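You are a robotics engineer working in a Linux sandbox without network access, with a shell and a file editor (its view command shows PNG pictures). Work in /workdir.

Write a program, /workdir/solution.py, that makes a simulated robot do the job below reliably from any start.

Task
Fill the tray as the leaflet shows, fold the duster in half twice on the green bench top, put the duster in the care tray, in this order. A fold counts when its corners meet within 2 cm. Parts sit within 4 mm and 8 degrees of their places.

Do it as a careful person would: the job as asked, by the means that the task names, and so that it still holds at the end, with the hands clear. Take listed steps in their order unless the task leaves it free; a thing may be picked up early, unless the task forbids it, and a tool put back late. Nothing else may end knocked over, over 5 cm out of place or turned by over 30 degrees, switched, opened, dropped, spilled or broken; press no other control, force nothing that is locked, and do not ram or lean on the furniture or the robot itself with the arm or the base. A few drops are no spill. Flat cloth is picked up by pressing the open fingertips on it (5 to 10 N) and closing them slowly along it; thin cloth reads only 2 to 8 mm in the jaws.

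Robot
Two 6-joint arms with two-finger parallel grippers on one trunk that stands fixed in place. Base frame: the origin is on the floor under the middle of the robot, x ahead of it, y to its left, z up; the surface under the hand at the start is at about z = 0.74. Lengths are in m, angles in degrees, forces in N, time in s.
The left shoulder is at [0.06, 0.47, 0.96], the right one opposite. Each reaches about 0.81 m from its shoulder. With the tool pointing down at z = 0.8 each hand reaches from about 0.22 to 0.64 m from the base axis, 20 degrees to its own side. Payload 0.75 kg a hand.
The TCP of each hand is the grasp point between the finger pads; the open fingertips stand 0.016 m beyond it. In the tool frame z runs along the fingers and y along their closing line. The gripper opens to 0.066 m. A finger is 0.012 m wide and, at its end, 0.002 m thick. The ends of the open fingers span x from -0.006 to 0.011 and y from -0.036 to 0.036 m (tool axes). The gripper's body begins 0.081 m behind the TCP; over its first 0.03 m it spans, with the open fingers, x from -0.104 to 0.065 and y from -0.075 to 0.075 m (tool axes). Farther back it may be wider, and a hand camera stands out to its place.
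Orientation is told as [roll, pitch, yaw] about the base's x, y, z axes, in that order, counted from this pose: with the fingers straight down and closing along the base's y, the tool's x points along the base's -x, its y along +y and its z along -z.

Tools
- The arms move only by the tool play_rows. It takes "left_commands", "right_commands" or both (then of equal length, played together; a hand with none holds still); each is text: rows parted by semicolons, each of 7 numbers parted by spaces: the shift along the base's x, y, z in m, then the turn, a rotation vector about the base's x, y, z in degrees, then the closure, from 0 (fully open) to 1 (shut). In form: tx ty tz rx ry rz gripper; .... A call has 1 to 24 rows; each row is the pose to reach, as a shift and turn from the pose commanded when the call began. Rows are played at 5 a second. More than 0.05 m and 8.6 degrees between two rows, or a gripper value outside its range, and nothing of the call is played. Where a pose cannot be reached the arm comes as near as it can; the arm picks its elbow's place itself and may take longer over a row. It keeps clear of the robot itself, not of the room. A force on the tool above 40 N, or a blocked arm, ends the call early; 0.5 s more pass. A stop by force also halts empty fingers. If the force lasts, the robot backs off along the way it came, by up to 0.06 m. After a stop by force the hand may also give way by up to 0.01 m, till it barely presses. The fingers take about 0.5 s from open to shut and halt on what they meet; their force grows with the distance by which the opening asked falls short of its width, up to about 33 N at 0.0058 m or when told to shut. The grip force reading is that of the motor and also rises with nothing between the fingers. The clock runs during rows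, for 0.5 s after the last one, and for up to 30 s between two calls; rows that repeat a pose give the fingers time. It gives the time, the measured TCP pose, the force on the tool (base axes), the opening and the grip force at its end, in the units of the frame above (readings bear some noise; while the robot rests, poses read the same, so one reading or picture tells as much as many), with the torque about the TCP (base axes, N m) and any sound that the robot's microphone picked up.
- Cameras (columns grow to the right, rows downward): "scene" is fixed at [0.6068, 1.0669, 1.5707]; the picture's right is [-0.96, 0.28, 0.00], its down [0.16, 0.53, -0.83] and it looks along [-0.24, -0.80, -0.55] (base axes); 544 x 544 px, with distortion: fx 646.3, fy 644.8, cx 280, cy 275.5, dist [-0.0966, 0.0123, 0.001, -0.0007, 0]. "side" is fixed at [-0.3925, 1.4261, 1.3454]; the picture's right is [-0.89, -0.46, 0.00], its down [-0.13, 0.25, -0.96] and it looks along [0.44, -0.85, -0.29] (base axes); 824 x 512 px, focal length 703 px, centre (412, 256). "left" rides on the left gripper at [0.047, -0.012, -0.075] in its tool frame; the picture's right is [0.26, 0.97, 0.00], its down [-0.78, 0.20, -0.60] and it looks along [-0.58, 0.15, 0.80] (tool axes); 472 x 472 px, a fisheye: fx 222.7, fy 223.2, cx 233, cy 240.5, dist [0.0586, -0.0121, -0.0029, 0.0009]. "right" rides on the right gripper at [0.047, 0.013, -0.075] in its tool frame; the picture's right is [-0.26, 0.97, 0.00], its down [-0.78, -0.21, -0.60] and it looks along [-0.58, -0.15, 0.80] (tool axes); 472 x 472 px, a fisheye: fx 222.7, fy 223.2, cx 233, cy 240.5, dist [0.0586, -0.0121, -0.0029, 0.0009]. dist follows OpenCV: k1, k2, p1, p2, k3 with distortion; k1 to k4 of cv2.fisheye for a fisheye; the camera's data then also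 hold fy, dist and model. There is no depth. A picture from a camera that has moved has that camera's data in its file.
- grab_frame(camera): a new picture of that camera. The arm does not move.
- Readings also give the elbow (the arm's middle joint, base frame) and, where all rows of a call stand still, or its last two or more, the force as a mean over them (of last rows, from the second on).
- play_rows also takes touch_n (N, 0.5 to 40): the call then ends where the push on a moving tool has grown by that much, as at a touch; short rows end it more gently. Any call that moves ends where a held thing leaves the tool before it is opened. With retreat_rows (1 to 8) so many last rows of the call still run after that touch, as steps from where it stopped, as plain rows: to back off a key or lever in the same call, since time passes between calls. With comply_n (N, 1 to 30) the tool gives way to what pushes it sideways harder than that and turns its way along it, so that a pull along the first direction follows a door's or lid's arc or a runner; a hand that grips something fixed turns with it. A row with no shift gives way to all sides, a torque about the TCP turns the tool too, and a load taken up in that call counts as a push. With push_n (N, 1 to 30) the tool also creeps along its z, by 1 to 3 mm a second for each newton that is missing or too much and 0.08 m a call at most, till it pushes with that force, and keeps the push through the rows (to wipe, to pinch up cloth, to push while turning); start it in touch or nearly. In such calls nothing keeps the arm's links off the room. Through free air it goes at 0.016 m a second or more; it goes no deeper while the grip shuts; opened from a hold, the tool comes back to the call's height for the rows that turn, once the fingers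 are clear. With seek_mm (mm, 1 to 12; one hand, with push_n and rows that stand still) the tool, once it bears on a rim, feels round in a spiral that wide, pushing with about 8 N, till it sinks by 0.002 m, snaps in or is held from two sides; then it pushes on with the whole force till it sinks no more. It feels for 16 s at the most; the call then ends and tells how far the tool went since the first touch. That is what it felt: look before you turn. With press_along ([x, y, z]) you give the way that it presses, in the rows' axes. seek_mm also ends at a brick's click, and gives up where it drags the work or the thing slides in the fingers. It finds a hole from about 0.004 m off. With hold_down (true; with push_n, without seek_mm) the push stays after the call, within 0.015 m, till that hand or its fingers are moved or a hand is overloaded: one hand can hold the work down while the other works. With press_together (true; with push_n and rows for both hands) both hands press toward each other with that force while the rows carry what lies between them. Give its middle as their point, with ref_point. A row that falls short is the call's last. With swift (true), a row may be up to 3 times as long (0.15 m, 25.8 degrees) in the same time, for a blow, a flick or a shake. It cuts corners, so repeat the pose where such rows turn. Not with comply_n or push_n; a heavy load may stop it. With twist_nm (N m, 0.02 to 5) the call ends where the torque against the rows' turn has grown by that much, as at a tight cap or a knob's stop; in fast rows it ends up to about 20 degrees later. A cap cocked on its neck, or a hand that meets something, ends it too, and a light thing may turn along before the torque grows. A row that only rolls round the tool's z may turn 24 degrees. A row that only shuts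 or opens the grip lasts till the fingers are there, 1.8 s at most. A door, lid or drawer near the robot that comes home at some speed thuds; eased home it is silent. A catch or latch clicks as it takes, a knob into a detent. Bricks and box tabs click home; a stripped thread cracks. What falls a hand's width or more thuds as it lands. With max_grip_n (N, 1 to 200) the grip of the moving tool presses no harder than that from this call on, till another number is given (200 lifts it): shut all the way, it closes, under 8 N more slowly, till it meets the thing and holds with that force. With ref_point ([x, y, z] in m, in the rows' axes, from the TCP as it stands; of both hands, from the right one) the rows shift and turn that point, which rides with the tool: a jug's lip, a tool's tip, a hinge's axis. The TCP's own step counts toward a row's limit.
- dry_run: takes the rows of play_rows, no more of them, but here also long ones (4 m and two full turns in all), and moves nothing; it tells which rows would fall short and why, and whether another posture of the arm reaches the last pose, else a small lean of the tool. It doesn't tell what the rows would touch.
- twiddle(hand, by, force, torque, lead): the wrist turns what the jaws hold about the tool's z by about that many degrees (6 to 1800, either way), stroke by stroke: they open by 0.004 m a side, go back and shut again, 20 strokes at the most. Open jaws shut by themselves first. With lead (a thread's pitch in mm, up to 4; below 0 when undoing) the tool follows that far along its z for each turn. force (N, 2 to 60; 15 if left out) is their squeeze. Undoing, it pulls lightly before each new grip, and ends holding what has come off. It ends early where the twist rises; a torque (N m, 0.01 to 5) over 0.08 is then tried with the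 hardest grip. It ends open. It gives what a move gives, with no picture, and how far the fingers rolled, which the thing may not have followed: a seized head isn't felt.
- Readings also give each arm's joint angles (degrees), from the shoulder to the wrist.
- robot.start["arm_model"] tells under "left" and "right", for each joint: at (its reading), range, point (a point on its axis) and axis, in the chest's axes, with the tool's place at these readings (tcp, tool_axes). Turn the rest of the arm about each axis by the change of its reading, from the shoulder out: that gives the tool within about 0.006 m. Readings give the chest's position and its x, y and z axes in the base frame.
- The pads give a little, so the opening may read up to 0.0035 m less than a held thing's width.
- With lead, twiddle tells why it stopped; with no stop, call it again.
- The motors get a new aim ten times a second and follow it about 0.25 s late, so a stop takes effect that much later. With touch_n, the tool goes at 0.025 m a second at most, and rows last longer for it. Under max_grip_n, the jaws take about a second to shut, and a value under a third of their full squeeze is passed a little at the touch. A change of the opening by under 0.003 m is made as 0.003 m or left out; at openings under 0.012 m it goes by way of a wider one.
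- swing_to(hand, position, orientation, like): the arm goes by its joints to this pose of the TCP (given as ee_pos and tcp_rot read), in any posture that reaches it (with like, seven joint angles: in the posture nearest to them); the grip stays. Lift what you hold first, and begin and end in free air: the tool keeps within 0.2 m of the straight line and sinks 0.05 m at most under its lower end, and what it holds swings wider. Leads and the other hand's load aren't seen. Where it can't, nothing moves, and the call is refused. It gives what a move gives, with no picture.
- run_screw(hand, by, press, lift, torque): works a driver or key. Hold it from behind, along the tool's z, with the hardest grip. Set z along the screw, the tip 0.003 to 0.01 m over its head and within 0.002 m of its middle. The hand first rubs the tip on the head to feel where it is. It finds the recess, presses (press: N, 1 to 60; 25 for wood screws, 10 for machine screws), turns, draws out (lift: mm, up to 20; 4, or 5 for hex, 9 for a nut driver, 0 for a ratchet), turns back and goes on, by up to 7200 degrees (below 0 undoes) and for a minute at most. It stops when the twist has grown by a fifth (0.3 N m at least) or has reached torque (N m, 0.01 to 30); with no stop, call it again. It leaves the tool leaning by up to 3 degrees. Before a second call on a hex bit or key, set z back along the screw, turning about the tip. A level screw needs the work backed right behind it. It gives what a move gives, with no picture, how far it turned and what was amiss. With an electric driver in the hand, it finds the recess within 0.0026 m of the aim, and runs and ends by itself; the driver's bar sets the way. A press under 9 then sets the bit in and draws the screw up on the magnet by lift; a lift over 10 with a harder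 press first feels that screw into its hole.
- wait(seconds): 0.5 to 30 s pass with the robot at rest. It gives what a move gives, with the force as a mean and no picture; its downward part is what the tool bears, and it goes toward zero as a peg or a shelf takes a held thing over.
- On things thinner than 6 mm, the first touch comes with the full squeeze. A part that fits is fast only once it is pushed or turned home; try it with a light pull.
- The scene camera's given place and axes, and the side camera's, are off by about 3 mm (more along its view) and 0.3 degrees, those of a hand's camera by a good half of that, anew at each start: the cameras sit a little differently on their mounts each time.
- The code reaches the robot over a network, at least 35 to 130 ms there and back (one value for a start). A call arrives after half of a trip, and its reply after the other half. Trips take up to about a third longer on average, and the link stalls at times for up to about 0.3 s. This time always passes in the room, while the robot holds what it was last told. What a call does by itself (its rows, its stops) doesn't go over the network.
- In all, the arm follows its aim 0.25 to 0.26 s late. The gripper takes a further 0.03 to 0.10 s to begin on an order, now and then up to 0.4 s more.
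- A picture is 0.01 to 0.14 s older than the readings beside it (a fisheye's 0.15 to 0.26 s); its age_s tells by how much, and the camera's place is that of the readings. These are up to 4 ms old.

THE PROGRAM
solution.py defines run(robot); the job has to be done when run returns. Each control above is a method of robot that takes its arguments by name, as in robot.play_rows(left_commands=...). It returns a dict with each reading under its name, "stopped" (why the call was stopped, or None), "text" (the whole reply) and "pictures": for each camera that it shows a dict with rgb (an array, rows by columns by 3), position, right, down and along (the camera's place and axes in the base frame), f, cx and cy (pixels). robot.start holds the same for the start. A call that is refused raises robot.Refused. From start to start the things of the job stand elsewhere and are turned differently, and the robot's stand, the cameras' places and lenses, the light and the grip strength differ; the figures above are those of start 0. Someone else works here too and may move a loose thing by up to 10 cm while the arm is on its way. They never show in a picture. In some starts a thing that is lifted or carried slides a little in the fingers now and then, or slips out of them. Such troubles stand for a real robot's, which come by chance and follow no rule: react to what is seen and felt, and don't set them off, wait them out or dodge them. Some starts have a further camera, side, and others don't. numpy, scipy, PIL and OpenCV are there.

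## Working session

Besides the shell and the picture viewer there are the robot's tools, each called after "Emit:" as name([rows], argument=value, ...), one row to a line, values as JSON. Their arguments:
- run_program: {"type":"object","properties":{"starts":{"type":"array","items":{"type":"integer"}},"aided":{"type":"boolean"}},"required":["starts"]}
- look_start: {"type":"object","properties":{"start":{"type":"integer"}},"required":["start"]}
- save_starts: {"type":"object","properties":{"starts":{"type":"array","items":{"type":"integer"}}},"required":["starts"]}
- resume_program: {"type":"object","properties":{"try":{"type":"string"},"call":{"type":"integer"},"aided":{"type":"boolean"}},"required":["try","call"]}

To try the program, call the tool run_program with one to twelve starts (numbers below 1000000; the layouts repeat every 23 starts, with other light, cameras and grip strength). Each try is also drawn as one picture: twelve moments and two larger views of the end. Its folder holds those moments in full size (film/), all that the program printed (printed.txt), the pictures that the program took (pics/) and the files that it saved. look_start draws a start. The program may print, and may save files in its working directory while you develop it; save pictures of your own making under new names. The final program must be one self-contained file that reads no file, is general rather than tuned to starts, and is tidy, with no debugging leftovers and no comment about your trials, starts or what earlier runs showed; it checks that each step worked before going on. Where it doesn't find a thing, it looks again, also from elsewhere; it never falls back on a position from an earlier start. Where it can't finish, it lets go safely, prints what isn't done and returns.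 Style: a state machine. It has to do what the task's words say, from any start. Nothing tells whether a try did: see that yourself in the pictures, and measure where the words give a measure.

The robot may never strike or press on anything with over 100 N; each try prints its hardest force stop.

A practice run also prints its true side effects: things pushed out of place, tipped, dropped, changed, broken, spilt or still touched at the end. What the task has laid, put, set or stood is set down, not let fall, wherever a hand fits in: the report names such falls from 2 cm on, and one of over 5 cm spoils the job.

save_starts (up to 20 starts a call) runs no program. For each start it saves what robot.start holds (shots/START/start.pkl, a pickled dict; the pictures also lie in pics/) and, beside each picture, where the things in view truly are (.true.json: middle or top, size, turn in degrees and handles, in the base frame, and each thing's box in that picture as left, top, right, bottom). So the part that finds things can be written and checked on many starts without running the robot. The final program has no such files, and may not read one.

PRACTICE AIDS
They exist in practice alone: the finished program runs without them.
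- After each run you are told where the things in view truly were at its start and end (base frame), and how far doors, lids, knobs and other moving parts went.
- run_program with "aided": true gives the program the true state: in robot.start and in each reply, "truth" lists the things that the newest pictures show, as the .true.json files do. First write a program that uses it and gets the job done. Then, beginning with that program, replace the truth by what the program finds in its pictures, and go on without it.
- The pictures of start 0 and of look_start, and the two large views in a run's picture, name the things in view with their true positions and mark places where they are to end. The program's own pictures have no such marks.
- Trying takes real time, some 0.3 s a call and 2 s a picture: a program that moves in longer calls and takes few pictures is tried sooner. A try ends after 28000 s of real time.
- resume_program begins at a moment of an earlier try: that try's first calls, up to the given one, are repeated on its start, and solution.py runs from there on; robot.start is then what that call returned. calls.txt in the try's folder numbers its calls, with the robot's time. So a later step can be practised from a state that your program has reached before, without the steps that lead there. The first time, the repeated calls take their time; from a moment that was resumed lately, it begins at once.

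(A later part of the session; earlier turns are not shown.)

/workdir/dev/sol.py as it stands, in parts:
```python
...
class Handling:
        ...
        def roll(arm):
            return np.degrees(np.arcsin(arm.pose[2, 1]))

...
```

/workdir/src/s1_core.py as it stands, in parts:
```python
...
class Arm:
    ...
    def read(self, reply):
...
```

```bash
cd /workdir/dev; cat > t45.py <<'E'
import sys,glob,re,numpy as np
def C(l):
    m=re.findall(r'\((-?\d+) (-?\d+) (-?\d+)\)',l); return np.array(m,float) if len(m)==4 else None
for r in sys.argv[1:]:
  for d in sorted(glob.glob('/workdir/runs/%s_*'%r),key=lambda d:int(d.split('start')[1])):
    L=open(d+'/log.txt').read().splitlines()
    for i,l in enumerate(L):
        if ' look area' in l and float(l.split()[4])>0.9:
            c=C(L[i-1]); V=[np.array(x.split(),float) for x in re.findall(r'\[([^\]]*)\]',l)]; q=V[2].reshape(4,2); idx=[np.linalg.norm(c[:,:2]-p,axis=1).argmin() for p in q]; t=c[idx]
            s=np.linalg.norm(t-np.roll(t,-1,0),axis=1); dg=np.linalg.norm(t[:2]-t[2:],axis=1)
            print(d[14:],l.split()[0],'stray',l.split()[6],'seen',(V[0]-294).astype(int),(V[1]-416).astype(int),'true',(s-294).round().astype(int),(dg-416).round().astype(int),L[i+1].split()[2] if i+1<len(L) else '')
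E
python3 t45.py 079 | grep -v "start2 "
```

```text
079_start1 193 stray 13 seen [-67 -15  -2  -3] [-29 -35] true [-71 -10   0  -3] [-26 -37] choose_pair
079_start1 220 stray 5 seen [ -7 -11  -2  -7] [-18  -2] true [ -6 -10  -1  -7] [-16  -1] SMOOTH
079_start1 230 stray 5 seen [-3 -8 -2 -6] [-6 -7] true [ 0 -6 -1 -4] [-3 -5] FOLD
079_start5 209 stray 24 seen [-35 -35 -13 -16] [-37 -35] true [-41 -55 -13 -37] [-45 -59] choose_pair
079_start5 238 stray 15 seen [-61 -12  -6 -15] [-26 -43] true [-80 -47  -2 -18] [-28 -86] choose_pair
079_start5 289 stray 13 seen [-47  -6 -39 -15] [-46 -29] true [-75  -9 -66 -12] [-68 -42] choose_pair
079_start6 170 stray 4 seen [ -6  -8  -9 -16] [-28  -1] true [ -2  -9  -5 -15] [-24   1] SMOOTH
079_start6 179 stray 4 seen [-3 -6 -4 -7] [-13  -2] true [ 1 -7 -2 -6] [-10   0] SMOOTH
079_start6 189 stray 4 seen [-3 -7 -2 -9] [-10  -6] true [-1 -6 -2 -7] [-7 -5] FOLD
079_start7 138 stray 13 seen [-39  -9 -18  -7] [-52  -1] true [-43  -8 -18 -39] [-80  -2] choose_pair
079_start7 166 stray 7 seen [ -9 -10  -6 -20] [-29  -4] true [ -6 -10  -2 -16] [-24  -1] SMOOTH
079_start7 175 stray 4 seen [-3 -6 -3 -8] [-7 -7] true [ 0 -7  0 -5] [-2 -6] FOLD
079_start12 137 stray 13 seen [-19 -14 -32  -9] [-29 -24] true [-20 -16 -42  -2] [-35 -22] choose_pair
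079_start12 166 stray 5 seen [-5 -3 -6 -3] [-5 -7] true [-3 -2 -4 -1] [-3 -6] FOLD
079_start12 318 stray 14 seen [ -9 -19 -43 -19] [-33 -32] true [-12 -16 -51 -11] [-36 -29] choose_pair
079_start16 159 stray 9 seen [ -9 -18 -52 -10] [-39 -25] true [ -6 -16 -65  -7] [-47 -22] choose_pair
079_start16 190 stray 14 seen [-14 -11 -17 -43] [-34 -27] true [-14  -9 -17 -50] [-39 -26] choose_pair
079_start16 220 stray 4 seen [ -4  -6 -20  -8] [-13 -13] true [  0  -6 -20  -6] [-10 -12] FOLD
079_start18 212 stray 6 seen [ -3  -6  -1 -14] [ -1 -17] true [ -3  -6   3 -14] [  0 -14] SMOOTH
079_start18 222 stray 5 seen [-4 -4 -1 -8] [-5 -8] true [-2 -4  3 -7] [-4 -4] FOLD
079_start20 138 stray 22 seen [ -2 -12 -46 -52] [-23 -60] true [ -5 -17 -94 -73] [-51 -95] choose_pair
079_start20 165 stray 24 seen [ -4 -18 -34 -49] [-20 -56] true [-17 -27 -82 -70] [ -43 -106] choose_pair
079_start20 221 stray 31 seen [ -3 -20 -35 -56] [-21 -63] true [-17 -32 -91 -68] [ -45 -113] choose_pair
079_start21 137 stray 5 seen [-13  -7 -18  -5] [ -3 -28] true [-10  -9 -18  -3] [ -1 -28] SMOOTH
079_start21 147 stray 4 seen [-2 -5 -4 -3] [-2 -8] true [-1 -5 -3 -2] [ 0 -7] SMOOTH
079_start21 158 stray 3 seen [-3 -3 -1 -1] [-3 -4] true [-1 -4  0 -1] [-1 -3] FOLD
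079_start22 176 stray 3 seen [ -9  -5 -10  -9] [  2 -27] true [ -8  -8 -12  -7] [  2 -27] SMOOTH
079_start22 185 stray 3 seen [-1 -3 -4 -1] [-2 -5] true [ 0 -4 -5  1] [-2 -4] FOLD
```

```bash
cd /workdir; wc -l src/*.py; cat src/s5_cloth.py
```

```text
  211 src/s1_core.py
  204 src/s1b_shapes.py
  455 src/s2_body.py
  130 src/s3_site.py
  129 src/s3b_outline.py
  292 src/s4_parts.py
  131 src/s4b_handling.py
  300 src/s5_cloth.py
   33 src/s9_main.py
 1885 total


class Folding:
    """Spreads the duster, folds it and puts it into the tray.

    Limp cloth is laid flat by drawing it up over the bench's front edge; spreading and both folds make use of that."""

    # The fingertips' ways for laying the hanging duster down: x from the front edge, and height.
    LAY_FORTH = [(-0.03, 0.33), (-0.03, 0.215), (0.08, 0.195), (0.2, 0.09), (0.27, 0.03), (0.305, 0.008)]
    LAY_BACK = [(0.34, 0.32), (0.345, 0.29), (0.29, 0.25), (0.2, 0.175), (0.11, 0.085), (0.055, 0.03), (0.028, 0.008)]
    FOLDS = [((0.014, 0.014), (15, 15), FULL_OPEN), ((0.03, 0.016), (22, 36), FULL_OPEN)]   # each hand's inset and lean; the opening

    def __init__(self, body, site):
        self.body, self.site, self.hands = body, site, Handling(body)
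        self.left, self.right = body.arms
        self.outline = self.spot = None
        self.edges = []           # sightings of the bench's front edge
        self.plan = None          # what the next state is to work on
        self.held = []            # where the hands let go of the duster after the last hang
        self.smoothed = self.hangs = 0
        self.folds = 0
        self.facing = 0.0         # the heading of the last crease's side
        self.random = np.random.default_rng(0)

    @property
    def front(self):
        """The x of the bench's front edge."""
        return float(np.median(self.edges))

    @property
    def place(self):
        """The middle of the spot where the duster is spread."""
        tray = apply(self.site.tray.frame, np.array([[1, 1, 0], [-1, 1, 0]]) * np.r_[TRAY.HALF, 0])
        return at((self.front + 0.03 + SIDE / 2, max(0.0, tray[:, 1].max() + SIDE / 2 + 0.05)))

    def both(self):
        return zip(self.body.arms, (1, -1))

    @staticmethod
    def leaning(arm, pos, yaw, least=0):
        """The fingertips at pos, leaning away from the shoulder as far as the reach asks."""
        poses = [over(pos, yaw, lean, arm.azimuth(pos)) for lean in range(least, 81, 2)]
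        return next((hand for hand in poses if arm.stretch(hand) < arm.LONGEST - 0.005), poses[-1])

    @staticmethod
    def level(arm, pos, closing):
        """A pose with both fingertips on the bench at pos and the closing line near a heading; None if out of reach."""
        azimuth = arm.azimuth(pos)
        side = wrap(closing - 90 - azimuth, 180)
        for share in (1, 0.8, 0.6, 0.4, 0.2, 0):
            for lean in range(0, int(25 + 20 * (1 - share * abs(side) / 90)), 2):
                hand = over(pos, azimuth + share * side, lean)
                if arm.reaches(hand) and arm.reaches(shifted(hand, UP * 0.06)):
                    return hand
        return None

    def find_front(self):
        """Has both hands look down on the bench's front edge."""
        for x, yaw in ((0.3, 10), (0.35, 40), (0.27, -20), (0.4, 0)):
            self.body.go({arm: [raised(arm.pose, 0.15), (tool(at((x, 0.17 * side), 0.2), -yaw * side), FULL_OPEN)] for arm, side in self.both()}, rest=2)
            self.edges += [x for arm in self.body.arms for x in [self.body.picture(arm).find_bench_edge()] if x is not None]
            if len(self.edges) > 1:
                return
        raise Setback("the bench's edge was not found")

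    def look(self):
        """Looks the duster over from above with both hands, till its whole outline is known."""
        body, pictures, spot = self.body, [], self.spot
        if spot is None:
            seen = self.site.CELLS[self.site.yellow]
            spot = np.median(seen, axis=0) if len(seen) else (0.45, 0.1)
        for attempt, yaw in enumerate((80, 50, 85, 20, 80)):
            middle = at((np.clip(spot[0], 0.32, 0.52), np.clip(spot[1], -0.3, 0.3)), 0.26)
            body.go({arm: [raised(arm.pose, 0.12), (self.leaning(arm, middle + [0, 0.12 * side, 0], -yaw * side, 16), FULL_OPEN)]
                     for arm, side in self.both()}, rest=2)
            pictures += [body.picture(arm) for arm in body.arms]
            self.outline = outline = Outline(pictures)
            if not outline.found:
                spot = (0.42, 0.25 * (-1) ** attempt)
            elif len(outline.unseen):
                spot = (outline.middle + outline.unseen.mean(axis=0)) / 2
            else:
                break
        if not outline.found:
            raise Setback("the duster was not found on the bench")
        self.spot = outline.middle
        return outline

    def spread(self):
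        """Looks how the duster lies and chooses the next step to get it flat."""
        if not self.edges:
            self.find_front()
        self.folds = 0
        outline = self.look()
        askew = wrap(heading(outline.corners[1] - outline.corners[0]), 90)
        if outline.area > 0.9 * SIDE ** 2 and outline.stray < 0.02 and abs(askew) < 25 and dist(outline.middle, self.place) < 0.07:
            if outline.sides.min() > 0.272 and outline.stray < 0.012 and np.ptp(outline.diagonals) < 0.006 and outline.diagonals.min() > 0.402:
                return State.FOLD
            if outline.sides.min() > 0.262 and self.smoothed < 3:
                return State.SMOOTH
        self.smoothed, self.hangs = 0, self.hangs + 1
        tips = [tip for tip in outline.tips() if tip.pos[0] > self.front - 0.005]
        return (self.hangs < 7 and self.choose_pair(tips)) or self.choose_tip(tips)

    def choose_pair(self, tips):
        """Plans to hang the duster by the two tips that are most likely neighbouring corners, and not by the same two again."""
        chance = {tip: (tip.odds + 0.08) * self.random.uniform(0.7, 1) for tip in tips}
        again = {tip: any(dist(tip.pos, spot) < 0.08 for spot in self.held) for tip in tips}
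        across = 0.5 if self.outline.area < 0.4 * SIDE ** 2 else 0
        pairs = [(chance[a] * chance[b] * np.interp(dist(a.pos, b.pos) / SIDE, [0.45, 0.85, 1.05, 1.15], [0, 1, 1, across])
                  * (0.03 if again[a] and again[b] else 1), a, b) for a in tips for b in tips if 20 < heading(a.pos - b.pos) < 160]
        for worth, a, b in sorted(pairs, key=lambda pair: -pair[0]):
            hands = {self.left: self.corner_pinch(self.left, a, b), self.right: self.corner_pinch(self.right, b, a)}
            if worth > 0.015 and all(hands.values()):
                whole = self.outline.area > 0.6 * SIDE ** 2 or (self.outline.bow(a, b) < 0.015 and 0.9 < dist(a.pos, b.pos) / SIDE < 1.05)
                beyond = np.cross(self.outline.middle - b.pos, unit(a.pos - b.pos))[2] > 0.04
                self.plan = hands, SIDE - 0.075 if whole else 0.32, beyond
                return State.HANG
        return None

    def corner_pinch(self, arm, tip, other):
        """The pose for a pinch at a tip, and the turn that leaves it untwisted on the way to the other; None if out of reach."""
        half = np.sign(wrap(tip.inward - heading(other.pos - tip.pos))) * min(tip.angles[1] / 2, 45)
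        edge = tip.inward - half
        spot = tip.pos + (0.029 * along(edge) + 0.011 * along(edge + 2 * half) if abs(half) > 32 else 0.028 * along(tip.inward))
        hand = self.level(arm, spot, edge if abs(half) > 32 else tip.inward)
        return None if hand is None or spot[0] < self.front + 0.012 else (hand, wrap(-90 * np.sign(arm.shoulder[1]) - edge))

    def choose_tip(self, tips):
        """Plans to drag the duster by one tip."""
        singles = [((tip.odds + 0.05) * self.random.uniform(0.6, 1) * (tilt(hand) - 80), arm, hand) for arm in self.body.arms for tip in tips
                   for hand in [self.level(arm, tip.pos + 0.026 * along(tip.inward), tip.inward)] if hand is not None]
        if not singles:
            raise Setback("the duster is out of reach")
        self.plan = max(singles, key=lambda single: single[0])[1:]
        return State.DRAG

    def take(self, hands, opening, push=Handling.PUSH):
        for arm in self.body.arms:
            if arm not in hands:
                self.body.park(arm)
        self.body.go({arm: [raised(arm.pose, 0.12), (shifted(hand, UP * 0.09), opening)] for arm, hand in hands.items()})
        self.hands.pinch(hands, opening, push)

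    def draw_out(self, arm):
        """Lets the duster hang from one hand and lays it along the bench."""
        self.spot, self.held, self.hangs, side = self.place, [], 0, np.sign(arm.shoulder[1])
        course = [(-0.13, 0.42), (-0.13, 0.42), (-0.13, 0.38), (-0.06, 0.23), (0.05, 0.09), (0.16 + 0.04 * side, 0.02)]
        spots = [at(self.spot + [-0.03, side * y, 0], height) for y, height in course]
        first = fingertips(arm) + UP * np.clip(BENCH_Z + 0.3 - arm.pos[2], 0, 0.2)
        self.body.move({arm: [self.leaning(arm, first, heading(arm.pose[:3, 1]) - 90)]
                        + [self.leaning(arm, spot, arm.azimuth(spot)) for spot in spots]}, step=0.03, rest=1)
        self.hands.release([arm])

    def drag(self):
        arm, hand = self.plan
        self.take({arm: hand}, 0.04, 7)
        self.draw_out(arm)
        return State.SPREAD

    def hang(self):
        """Lets the duster hang from both hands, stretches it, and lays it down on the side of the hands where it lay."""
        (pinches, most, beyond), arms = self.plan, self.body.arms
        self.take({arm: pinches[arm][0] for arm in arms}, 0.04, 10 if self.outline.area > 0.6 * SIDE ** 2 else 6)
        self.spot = self.place
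        across = fingertips(self.left) - fingertips(self.right)
        start, span, turned = fingertips(self.right) + across / 2, dist(across[:2], 0), wrap(90 - heading(across))
        first = {arm: arm.azimuth(arm.pos) + wrap(heading(arm.pose[:3, 1]) - 90 - arm.azimuth(arm.pos)) for arm in arms}
        last = {arm: side * np.clip(side * (first[arm] + pinches[arm][1]), -80, 15) for arm, side in self.both()}

        def paths(course):
            return {arm: [self.leaning(arm, middle + side * span / 2 * along(90 - turned * (1 - share)), first[arm] + share * (last[arm] - first[arm]))
                          for middle, share in course] for arm, side in self.both()}

        span = min(span, most)
        top = at((self.front + (0.2 if beyond else 0.08), self.spot[1]), 0.33)
        self.hands.carry(paths([(start + UP * 0.12, 0)] + [(at(start, 0.26) * (1 - s) + top * s, s) for s in (0.25, 0.5, 0.75, 1)]), step=0.03)
        span = self.hands.stretch(most)
        self.spot = self.spot + [0, max(0, span - 0.21) / 2, 0]
        lay = paths([(at((self.front + x, self.spot[1]), height), 1) for x, height in (self.LAY_BACK if beyond else self.LAY_FORTH)])
        for arm in arms:
            flat = self.level(arm, apply(lay[arm][-1], FINGERTIPS[:3, 3]), last[arm] + 90)
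            if flat is not None and dist(offset(flat, lay[arm][-1])[3:], 0) < 45:
                lay[arm][-1] = flat
        self.hands.carry(lay, step=0.025)
        self.held = [fingertips(arm) for arm in arms]
        self.hands.level(arms, 6)
        self.hands.stroke(arms, FULL_OPEN, 6, {arm: np.array([0, 0.025 * side, 0]) for arm, side in self.both()})
        self.hands.lift(arms, 0.06)
        return State.SPREAD

    def smooth(self):
        """Draws the shorter diagonal out, since only a true square folds with its corners together."""
        outline, self.smoothed = self.outline, self.smoothed + 1
        ends = sorted(outline.points[outline.diagonals.argmin()::2], key=lambda point: -point[1])
        spots = [end + 0.035 * unit(outline.middle - end) for end in ends]
        length = min(0.413, outline.diagonals.max() + 0.004 * (np.ptp(outline.diagonals) < 0.006)) - outline.diagonals.min()
        self.hands.draw_apart({arm: self.leaning(arm, spot, arm.azimuth(spot), 10) for arm, spot in zip(self.body.arms, spots)}, min(length, 0.025))
        return State.SPREAD

    def slide(self):
        """Turns the folded duster and takes it to its place."""
        middle = self.outline.middle
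        arm = self.left if middle[1] > -0.03 else self.right
        self.body.park(self.body.other(arm))
        self.spot, self.facing = self.place + [0.01, 0, 0], self.facing + self.plan
        self.hands.slide(arm, middle, self.spot, self.plan)
        return State.REVIEW

    def abreast(self, span, leans, course):
        """Paths for the hands side by side, facing each other. The course gives x from the front edge, height and most pitch."""
        def hand(arm, side, lean, x, height, most):
            spot = at((self.front + x, self.place[1] + side * span / 2), height)
            poses = [pose(spot, turn([0, pitch, 0])) @ over(np.zeros(3), -90 * side, lean) for pitch in range(most, -1, -5)]
            return next((frame for frame in poses if arm.bends_to(frame)), poses[-1])

        return {arm: [hand(arm, side, lean, *point) for point in course] for (arm, side), lean in zip(self.both(), leans)}

    def fold(self):
        """Lifts the duster by its middle line, so that the halves hang together, and lays both the same way."""
        body, hands, arms = self.body, self.hands, self.body.arms
        insets, leans, opening = self.FOLDS[self.folds]
        sides = {arm: self.outline.side(90 * side) for arm, side in self.both()}
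        body.go({arm: [over((a + b) / 2 + UP * 0.13, heading(b - a) + 90, lean - 5)] for (arm, (a, b)), lean in zip(sides.items(), leans)}, rest=2)
        close = {arm: Outline([body.picture(arm)]) for arm in arms}
        frames = [close[arm].measure(*sides[arm]) if close[arm].found else None for arm in arms]
        if any(frame is None for frame in frames):
            raise Setback("the duster no longer lies as it did")
        if self.folds:
            frames[1] = frames[0] @ pose([0, apply(inverse(frames[0]), frames[1][:3, 3])[1], 0], turn(UP * 180))
        hands.pinch({arm: over(apply(frame, [0, inset, 0]), heading(frame[:3, 1]), lean)
                     for arm, frame, inset, lean in zip(arms, frames, insets, leans)}, opening, neat=True)
        span = dist(fingertips(self.left), fingertips(self.right))
        hands.carry({arm: [shifted(arm.pose, UP * 0.12)] for arm in arms})
        hands.carry(self.abreast(span, leans, [(0.08, 0.16, 0)]), step=0.025)
        span = hands.stretch(SIDE / (1 + self.folds) - sum(insets) + 0.004 - 0.008 * self.folds)
        course = [(-0.03, 0.16, 10), (-0.03, 0.075, 15), (0.03, 0.07, 25), (0.09, 0.05, 35), (0.145, 0.02, 35), (0.17, 0.008, 35), (0.18, 0.003, 35)]
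        hands.carry(self.abreast(span, leans, course), step=0.018)
        hands.release(arms, 0.022, np.array([1.3, 0, 0]))
        self.folds, self.facing, self.spot = self.folds + 1, 0.0, at((self.front + 0.13, self.place[1]))
        self.held, self.hangs, self.smoothed = [], 0, 0
        return State.REVIEW

    def peel(self):
        """Takes the top layer of a badly folded duster by its open corner and shakes the folds out."""
        corner = self.outline.side(self.facing + 90)[1]
        inward = heading(self.outline.middle - corner)
        self.folds = 0
        self.take({self.left: self.level(self.left, corner + 0.034 * along(inward), inward)}, 0.036, 6)
        self.draw_out(self.left)
        return State.SPREAD

    def review(self):
        """Looks whether the last fold is good, and what comes next."""
        outline = self.look()
        if outline.misfit(SIDE / self.folds, SIDE / 2) > 0.03:
            return State.PEEL if self.folds == 2 else State.SPREAD
        if self.folds == 2:
            return State.STOW
        start, end = outline.side(self.facing)
        self.facing = heading(end - start) - 90
        self.plan = np.clip(wrap(-90 - self.facing), -105, 105)
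        return State.SLIDE if abs(self.plan) > 18 or dist(outline.middle, self.place) > 0.06 else State.FOLD

    def stow(self):
        """Takes the folded duster by its closed corner, which ties all layers, and draws it into the tray."""
        body, site, arm = self.body, self.site, self.right
        body.park(self.left)
        body.travel(arm, tool(apply(site.tray.frame, [0, 0, 0.22]), 0, 5))
        site.look(arm, hunt=True)
        corner = self.outline.side(self.facing)[0]
        inward = unit(self.outline.middle - corner)
        yaw = heading(inward) - 90
        self.take({arm: over(corner + 0.028 * inward, yaw, 15)}, 0.05)
        course = [(-0.078, 0.205, 0.075), (-0.078, 0.145, 0.075), (-0.043, 0.075, 0.06), (-0.008, 0.005, 0.04), (0.017, -0.045, 0.02), (0.027, -0.06, 0.008)]
        self.hands.carry({arm: [over(fingertips(arm) + UP * 0.035, yaw, 15)] + [site.tray.frame @ over(spot, 35, 15) for spot in course]}, step=0.018)
        self.hands.release([arm], 0.03)
        return State.CONFIRM

    def confirm(self):
        self.body.travel(self.right, tool(apply(self.site.tray.frame, [0, 0, 0.2]), 0, 0))
        self.body.picture(self.right)
        return State.DONE

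    def recover(self):
        """After a setback: lays down what the hands have lifted, clears them, and starts from a new look."""
        body = self.body
        holding = [arm for arm in body.arms if self.hands.holds(arm) and arm.aim_width == 0]
        if any(fingertips(arm)[2] > BENCH_Z + 0.05 or fingertips(arm)[0] < self.front + 0.02 for arm in holding):
            ahead = max(0.0, self.front + 0.1 - min(fingertips(arm)[0] for arm in body.arms))
            body.move({arm: [raised(arm.pose, 0.16), shifted(raised(arm.pose, 0.16), [ahead, 0, 0])] for arm in body.arms}, step=0.03)
            body.grip({body.other(holding[0]): FULL_OPEN}, rest=2)
            body.park(body.other(holding[0]))
            self.draw_out(holding[0])
            self.folds = 0
        elif holding:
            body.shift({arm: [UP * (BENCH_Z + 0.012 - fingertips(arm)[2])] * 2 for arm in holding})
        body.grip({arm: FULL_OPEN for arm in body.arms}, rest=2)
        body.move({arm: [raised(arm.pose, 0.15)] for arm in body.arms}, step=0.025)
        return State.REVIEW if self.folds else State.SPREAD
```

```bash
cd /workdir; cat src/s4b_handling.py src/s3b_outline.py src/s9_main.py
```

```text
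# ---------------------------------------------------------------- hands on cloth

FINGERTIPS = pose([0.0035, 0, TIP])   # the point between the fingers' ends, in the tool's frame
DOWN = [0, 0, -1]


def fingertips(arm):
    return (arm.pose @ FINGERTIPS)[:3, 3]


def over(spot, yaw, lean=0.0, toward=None):
    """The TCP pose that has the fingertips at this spot."""
    return tool(spot, yaw, lean, toward) @ inverse(FINGERTIPS)


class Handling:
    """The ways in which the fingers work on cloth that lies on the bench."""

    PUSH = 10

    def __init__(self, body):
        self.body = body

    def press(self, hands, opening, push=PUSH):
        """Sets the fingertips on the cloth, both hands at once so that neither drags it from under the other."""
        body = self.body
        body.go({arm: [raised(arm.pose, 0.08), (shifted(hand, UP * 0.06), opening), shifted(hand, UP * 0.03)]
                 for arm, hand in hands.items()}, rest=1)
        for arm, hand in hands.items():
            body.come_down(arm, shifted(hand, UP * 0.016), within=0.0012, tries=4)
        body.shift({arm: [UP * (hand[2, 3] - arm.pos[2]) * share for share in (0.3, 0.6, 0.8, 1)] for arm, hand in hands.items()})
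        self.level(hands, push)

    def level(self, arms, push):
        """Rolls each pressing hand till the torque shows that its two fingers share the load."""
        def roll(arm):
            return np.degrees(np.arcsin(arm.pose[2, 1]))

        axes = {arm: unit(np.cross(arm.pose[:3, 1], UP)) for arm in arms}
        steps = {arm: np.clip(-roll(arm), -8, 8) for arm in arms}
        for _ in range(8):
            self.body.shift({arm: [np.r_[0, 0, 0, axes[arm] * steps[arm]]] * 3 for arm in arms}, push_n=push, press_along=DOWN)
            pressing = {arm: arm.force[2] > push - 3 for arm in arms}
            for arm in arms:
                uneven = -(arm.torque @ axes[arm]) / (max(arm.force[2], 3) * (arm.width / 2 + 0.003))
                side = np.sign(uneven) * (abs(uneven) > 0.4 and pressing[arm] and arm.width > 0.025)
                steps[arm] = -side * np.clip(side * roll(arm), 0.3, 8)
            if all(pressing.values()) and not any(steps.values()):
                break

    def stroke(self, arms, opening, push, drift=None):
        """Takes the fingers slowly to an opening while they press; each hand may drift by some step meanwhile."""
        for _ in range(3):
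            count = int(max(abs(opening - arm.width) for arm in arms) / 0.008) + 1
            rows = {arm: [(shifted(arm.reading, share * (drift[arm] if drift else 0)), arm.width + share * (opening - arm.width))
                          for share in np.r_[np.arange(1, count + 1) / count, 1]] for arm in arms}
            if not self.body.play(rows, push_n=push, press_along=DOWN):
                break
            drift = None

    def pinch(self, hands, opening, push=PUSH, neat=False):
        """Gathers a ridge of cloth between the fingers and lifts it a little. A neat ridge is a single, thin one."""
        self.press(hands, opening, push)
        self.stroke(hands, 0, push)
        for _ in range(2 * neat):
            if all(arm.width < 0.004 for arm in hands):
                break
            self.stroke(hands, opening, push)
            self.stroke(hands, 0, push)
        self.lift(hands, 0.03)
        if not all(self.holds(arm) for arm in hands):
            raise Setback("the fingers missed the duster")

    def lift(self, arms, height):
        self.body.shift({arm: [UP * h for h in np.linspace(0, height, int(height / 0.02) + 2)[1:]] for arm in arms})

    @staticmethod
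    def holds(arm):
        return 0.0005 < arm.width < 0.025

    def carry(self, paths, **options):
        self.body.go(paths, **{"step": 0.02, "rest": 1, **options})
        if not all(self.holds(arm) for arm in paths):
            raise Setback("the duster slipped out of the fingers")

    def stretch(self, most):
        """Draws the hands apart till the cloth between them is taut, or to the most it can be; gives the span then."""
        left, right = self.body.arms
        for _ in range(5):
            across = fingertips(left) - fingertips(right)
            slack = most - dist(across, 0)
            if slack < 0.003 or (right.force - left.force) @ unit(across) > 15:
                break
            steps = np.outer(np.linspace(0, slack / 2 + 0.001, int(slack / 0.016) + 3)[1:], unit(across))
            self.body.shift({left: steps, right: -steps}, touch_n=7)
        return dist(fingertips(left), fingertips(right))

    def release(self, arms, opening=0.04, away=np.zeros(3)):
        """Opens the fingers and takes them up; on the way they may tip the ridge over that they held."""
        self.body.grip({arm: opening for arm in arms}, rest=2)
        self.body.shift({arm: [UP * h + away * min(h, 0.03) for h in (0.008, 0.016, 0.028, 0.05, 0.08)] for arm in arms})

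    def draw_apart(self, hands, length):
        """Sets the shut fingertips of both hands on the cloth and draws it longer between them."""
        body, (one, other) = self.body, hands
        body.go({arm: [raised(arm.pose, 0.1), (shifted(hand, UP * 0.06), 0.004), shifted(hand, UP * 0.015)] for arm, hand in hands.items()}, rest=1)
        body.shift({arm: [(hand[:3, 3] - arm.pos) * share for share in (0.5, 1)] for arm, hand in hands.items()})
        body.shift({arm: [np.zeros(3)] * 5 for arm in hands}, push_n=8, press_along=DOWN)
        across = fingertips(one) - fingertips(other)
        for _ in range(4):
            slack = length + dist(across, 0) - dist(fingertips(one), fingertips(other))
            if slack < 0.002:
                break
            steps = np.outer([0.3, 0.6, 1, 1], unit(across) * slack / 2)
            body.shift({one: steps, other: -steps}, push_n=8, press_along=DOWN)
        self.lift(hands, 0.06)

    def slide(self, arm, middle, target, turned):
        """Shifts and turns lying cloth under the open fingertips."""
        self.press({arm: over(middle, arm.azimuth(middle) - turned / 2, 24)}, FULL_OPEN)
        goal = nudged(arm.pose, np.r_[(target - fingertips(arm))[:2], 0, 0, 0, turned])
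        for _ in range(6):
            miss = offset(arm.pose, goal) * [1, 1, 0, 0, 0, 1]
            if dist(miss[:2], 0) < 0.012 and abs(miss[5]) < 5:
                break
            share = 1 / max(1, abs(miss[5]) / 45, dist(miss[:2], 0) / 0.12)
            self.body.move({arm: [nudged(arm.pose, miss * share * s) for s in (0.33, 0.67, 1)]}, step=0.012, swing=5, push_n=self.PUSH, press_along=DOWN)
            self.level([arm], self.PUSH)
        self.lift([arm], 0.06)


# ---------------------------------------------------------------- the duster as it lies

SIDE = 0.288                      # the duster's side


class Tip:
    """A point of the outline that may be one of the duster's corners."""

    def __init__(self, ring, index):
        around = np.roll(ring, -index, axis=0)
        self.index, self.pos = index, at(around[0])
        self.angles = [wrap(heading(around[-n] - around[0]) - heading(around[n] - around[0]) - 180) + 180 for n in (6, 12, 25)]
        self.inward = heading(unit(around[15] - around[0]) + unit(around[-15] - around[0]))
        self.bent = sum(from_line(side, side[0], side[-1]).max() for side in (around[3:30], around[-30:-3]))
        near, middle, _ = self.angles
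        self.odds = np.exp(-(max(near - 105, 0) / 25) ** 2 - (max(middle - 97, 0) / 20) ** 2) / (1 + (self.bent / 0.012) ** 2)


class Outline:
    """The duster's outline, put together from pictures. Its ring runs anticlockwise."""

    STEP, FIRST = 0.002, np.array([0.14, -0.7])
    GRID = np.stack(np.meshgrid(np.arange(0.14, 0.82, STEP), np.arange(-0.7, 0.66, STEP), [BENCH_Z + 0.002]), axis=-1)[:, :, 0]

    def __init__(self, pictures, floor=0.0):
        sums, weights = np.zeros(self.GRID.shape), np.full(self.GRID.shape[:2], 1e-9)
        for picture in pictures:
            pixels = picture.pixels(self.GRID + UP * floor)
            weight = sample(picture.open, pixels) * (0.3 / np.linalg.norm(self.GRID - picture.pos, axis=2)) ** 6
            likes = np.dstack([picture.like(COLOUR[name]) for name in ("cloth", "bench", "wood")])
            sums, weights = sums + weight[..., None] * sample(likes, pixels), weights + weight
        cloth, bench, wood = np.moveaxis(sums, 2, 0) / weights
        votes = cloth - np.maximum(np.maximum(bench, wood), 0.25)
        self.known = weights > 0.01
        mask = np.uint8((votes > 0) & self.known)
        contours, _ = cv2.findContours(cv2.morphologyEx(mask, cv2.MORPH_CLOSE, np.ones((3, 3))), cv2.RETR_EXTERNAL, cv2.CHAIN_APPROX_NONE)
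        contour = max(contours, key=cv2.contourArea, default=np.zeros((1, 1, 2), np.int32))
        self.area = cv2.contourArea(contour) * self.STEP ** 2
        self.found = self.area > 0.006
        if self.found:
            self.mask = cv2.drawContours(0 * mask, [contour], 0, 1, -1)
            self.middle = at(self.GRID[self.mask > 0].mean(axis=0))
            self.unseen = self.GRID[(cv2.dilate(self.mask, np.ones((5, 5))) > 0) & ~self.known]
            self.ring = self.trace(contour[:, 0] if cv2.contourArea(contour, True) > 0 else contour[::-1, 0], votes)
            self.corners, self.stray = self.quad()
            self.points = np.array([at(self.ring[(self.ring @ (c - self.middle)[:2]).argmax()]) for c in self.corners])
            self.sides = np.linalg.norm(self.points - np.roll(self.points, -1, axis=0), axis=1)
            self.diagonals = np.linalg.norm(self.points[:2] - self.points[2:], axis=1)

    def trace(self, cells, votes):
        """Evenly spaced points along the line where the votes change sign."""
        votes = cv2.GaussianBlur(votes.astype(np.float32), (0, 0), 0.7)
        field, points = np.dstack([votes, *np.gradient(votes)[::-1]]), cells.astype(float)
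        for _ in range(2):
            vote, slope = np.split(sample(field, points), [1], axis=1)
            points -= np.clip(vote * slope / ((slope ** 2).sum(axis=1, keepdims=True) + 0.01), -0.6, 0.6)
        points = sum(np.roll(points, n, axis=0) for n in (-1, 0, 0, 1)) / 4 * self.STEP + self.FIRST
        run = np.cumsum(np.linalg.norm(points - np.roll(points, 1, axis=0), axis=1))
        return np.stack([np.interp(np.arange(0, run[-1], self.STEP), run, c, period=run[-1]) for c in points.T], axis=1)

    def tips(self):
        ahead, behind = (np.roll(self.ring, n, axis=0) - self.ring for n in (-8, 8))
        sharp = (unit(ahead) * unit(behind)).sum(axis=1) - 2 * (ahead[:, 0] * behind[:, 1] < ahead[:, 1] * behind[:, 0])
        peak = sharp >= np.max([np.roll(sharp, n) for n in range(-10, 11)], axis=0)
        return [Tip(self.ring, i) for i in np.flatnonzero(peak & (sharp > -0.87))]

    def bow(self, one, other):
        """How far the outline strays from a straight line between two tips."""
        ring, steps = np.roll(self.ring, -one.index, axis=0), (other.index - one.index) % len(self.ring)
        return min(from_line(part, ring[0], ring[steps]).max() for part in (ring[:steps + 1], ring[steps:]))

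    def quad(self):
        """Four corners that span the outline, anticlockwise, and how far the outline strays from their sides."""
        corners = cv2.boxPoints(cv2.minAreaRect(self.ring.astype(np.float32))).astype(float)
        corners = corners[np.argsort([heading(c - self.middle[:2]) for c in corners])]
        for _ in range(3):
            away = np.array([from_line(self.ring, a, b) for a, b in zip(corners, np.roll(corners, -1, axis=0))])
            lines = []
            for i in range(4):
                own = self.ring[away.argmin(axis=0) == i]
                if len(own) < 10:
                    return np.array([at(c) for c in corners]), 1.0
                dx, dy, x, y = cv2.fitLine(own.astype(np.float32), cv2.DIST_L1, 0, 1e-4, 1e-3)[:, 0]
                lines.append(np.cross([x, y, 1], [x + dx, y + dy, 1]))
            meets = np.cross(np.roll(lines, 1, axis=0), lines)
            corners = meets[:, :2] / (meets[:, 2:] + 1e-12)
        return np.array([at(c) for c in corners]), float(away.min(axis=0).max())

    def side(self, facing):
        """The ends of the side that faces nearest to a heading."""
        ends = zip(self.corners, np.roll(self.corners, -1, axis=0))
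        return min(ends, key=lambda side: abs(wrap(heading(side[1] - side[0]) - 90 - facing)))

    def misfit(self, length, breadth):
        """How far the four sides and the diagonals are from those of a rectangle."""
        sides = np.linalg.norm(self.corners - np.roll(self.corners, 1, axis=0), axis=1)
        skew = abs(dist(*self.corners[::2]) - dist(*self.corners[1::2])) / 2
        return max(skew, min(np.abs(np.roll(sides, n) - [length, breadth] * 2).max() for n in (0, 1)))

    def cuts(self):
        """For each corner: how much of it is missing, as when it stands up."""
        ahead, behind = (unit(np.roll(self.corners, n, axis=0) - self.corners) for n in (-1, 1))
        true = [self.corner(*corner) for corner in zip(self.corners, ahead, behind)]
        return np.array([0.03 if corner is None else np.linalg.norm(self.ring - corner[:2], axis=1).min() for corner in true])

    def measure(self, start, end):
        """A side that should run from start to end: the frame at its true middle, with x along it and y inward."""
        half, frame = dist(start, end) / 2, pose((start + end) / 2, turn(UP * heading(end - start)))
        x, y = ((self.ring - frame[:2, 3]) @ frame[:2, :2]).T
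        ends = [x[(np.abs(x - sign * half) < 0.022) & (np.abs(y - 0.027) < 0.015)] for sign in (-1, 1)]
        flanks = [y[(np.abs(x - place) < 0.018) & (np.abs(y) < 0.022)] for place in (0.028 - half, 0, half - 0.028)]
        if min(map(len, ends + flanks)) < 8:
            return None
        first, middle, last = map(np.median, flanks)
        return frame @ pose([sum(map(np.median, ends)) / 2, middle, 0], turn(UP * heading([2 * half - 0.056, last - first])))

    def corner(self, guess, one, other):
        """The true place of a corner near the guess, from which the sides run in these two directions."""
        axes = np.array([one, other])
        for reach in (0.03, 0.012):
            local = (self.ring - guess[:2]) @ axes[:, :2].T
            facing = (np.roll(local, -2, axis=0) - np.roll(local, 2, axis=0)) ** 2
            sides = [local[(np.abs(local[:, 1 - i] - 0.02) < reach + 0.002) & (np.abs(local[:, i]) < reach) & (facing[:, i] < facing[:, 1 - i]), i] for i in (0, 1)]
            if min(map(len, sides)) < 5:
                return None
            guess = guess + np.array([np.median(side) for side in sides]) @ axes
        return guess


# ---------------------------------------------------------------- the state machine

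class Job:
    SETBACKS = 5

    def __init__(self, robot):
        self.body = Body(robot)
        self.site = Site(self.body)
        self.filling = filling = Filling(self.body, self.site)
        self.folding = folding = Folding(self.body, self.site)
        self.handlers = {State.SURVEY: filling.survey, State.CHOOSE: filling.choose, State.SEARCH: filling.search,
                         State.PICK: filling.pick, State.RELAY: filling.relay, State.INSERT: filling.insert,
                         State.CHECK: filling.check, State.SPREAD: folding.spread, State.DRAG: folding.drag,
                         State.HANG: folding.hang, State.SMOOTH: folding.smooth, State.SLIDE: folding.slide, State.PEEL: folding.peel,
                         State.FOLD: folding.fold, State.REVIEW: folding.review, State.STOW: folding.stow,
                         State.CONFIRM: folding.confirm}

    def run(self):
        state, setbacks, steps = State.SURVEY, 0, 0
        while state is not State.DONE and setbacks < self.SETBACKS and steps < 60:
            steps += 1
            try:
                state = self.handlers[state]()
            except Setback as setback:
                setbacks += 1
                print(f"{state.name.lower()}: {str(setback)[:90]}")
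                state = self.handlers[state].__self__.recover()


def run(robot):
    Job(robot).run()
```

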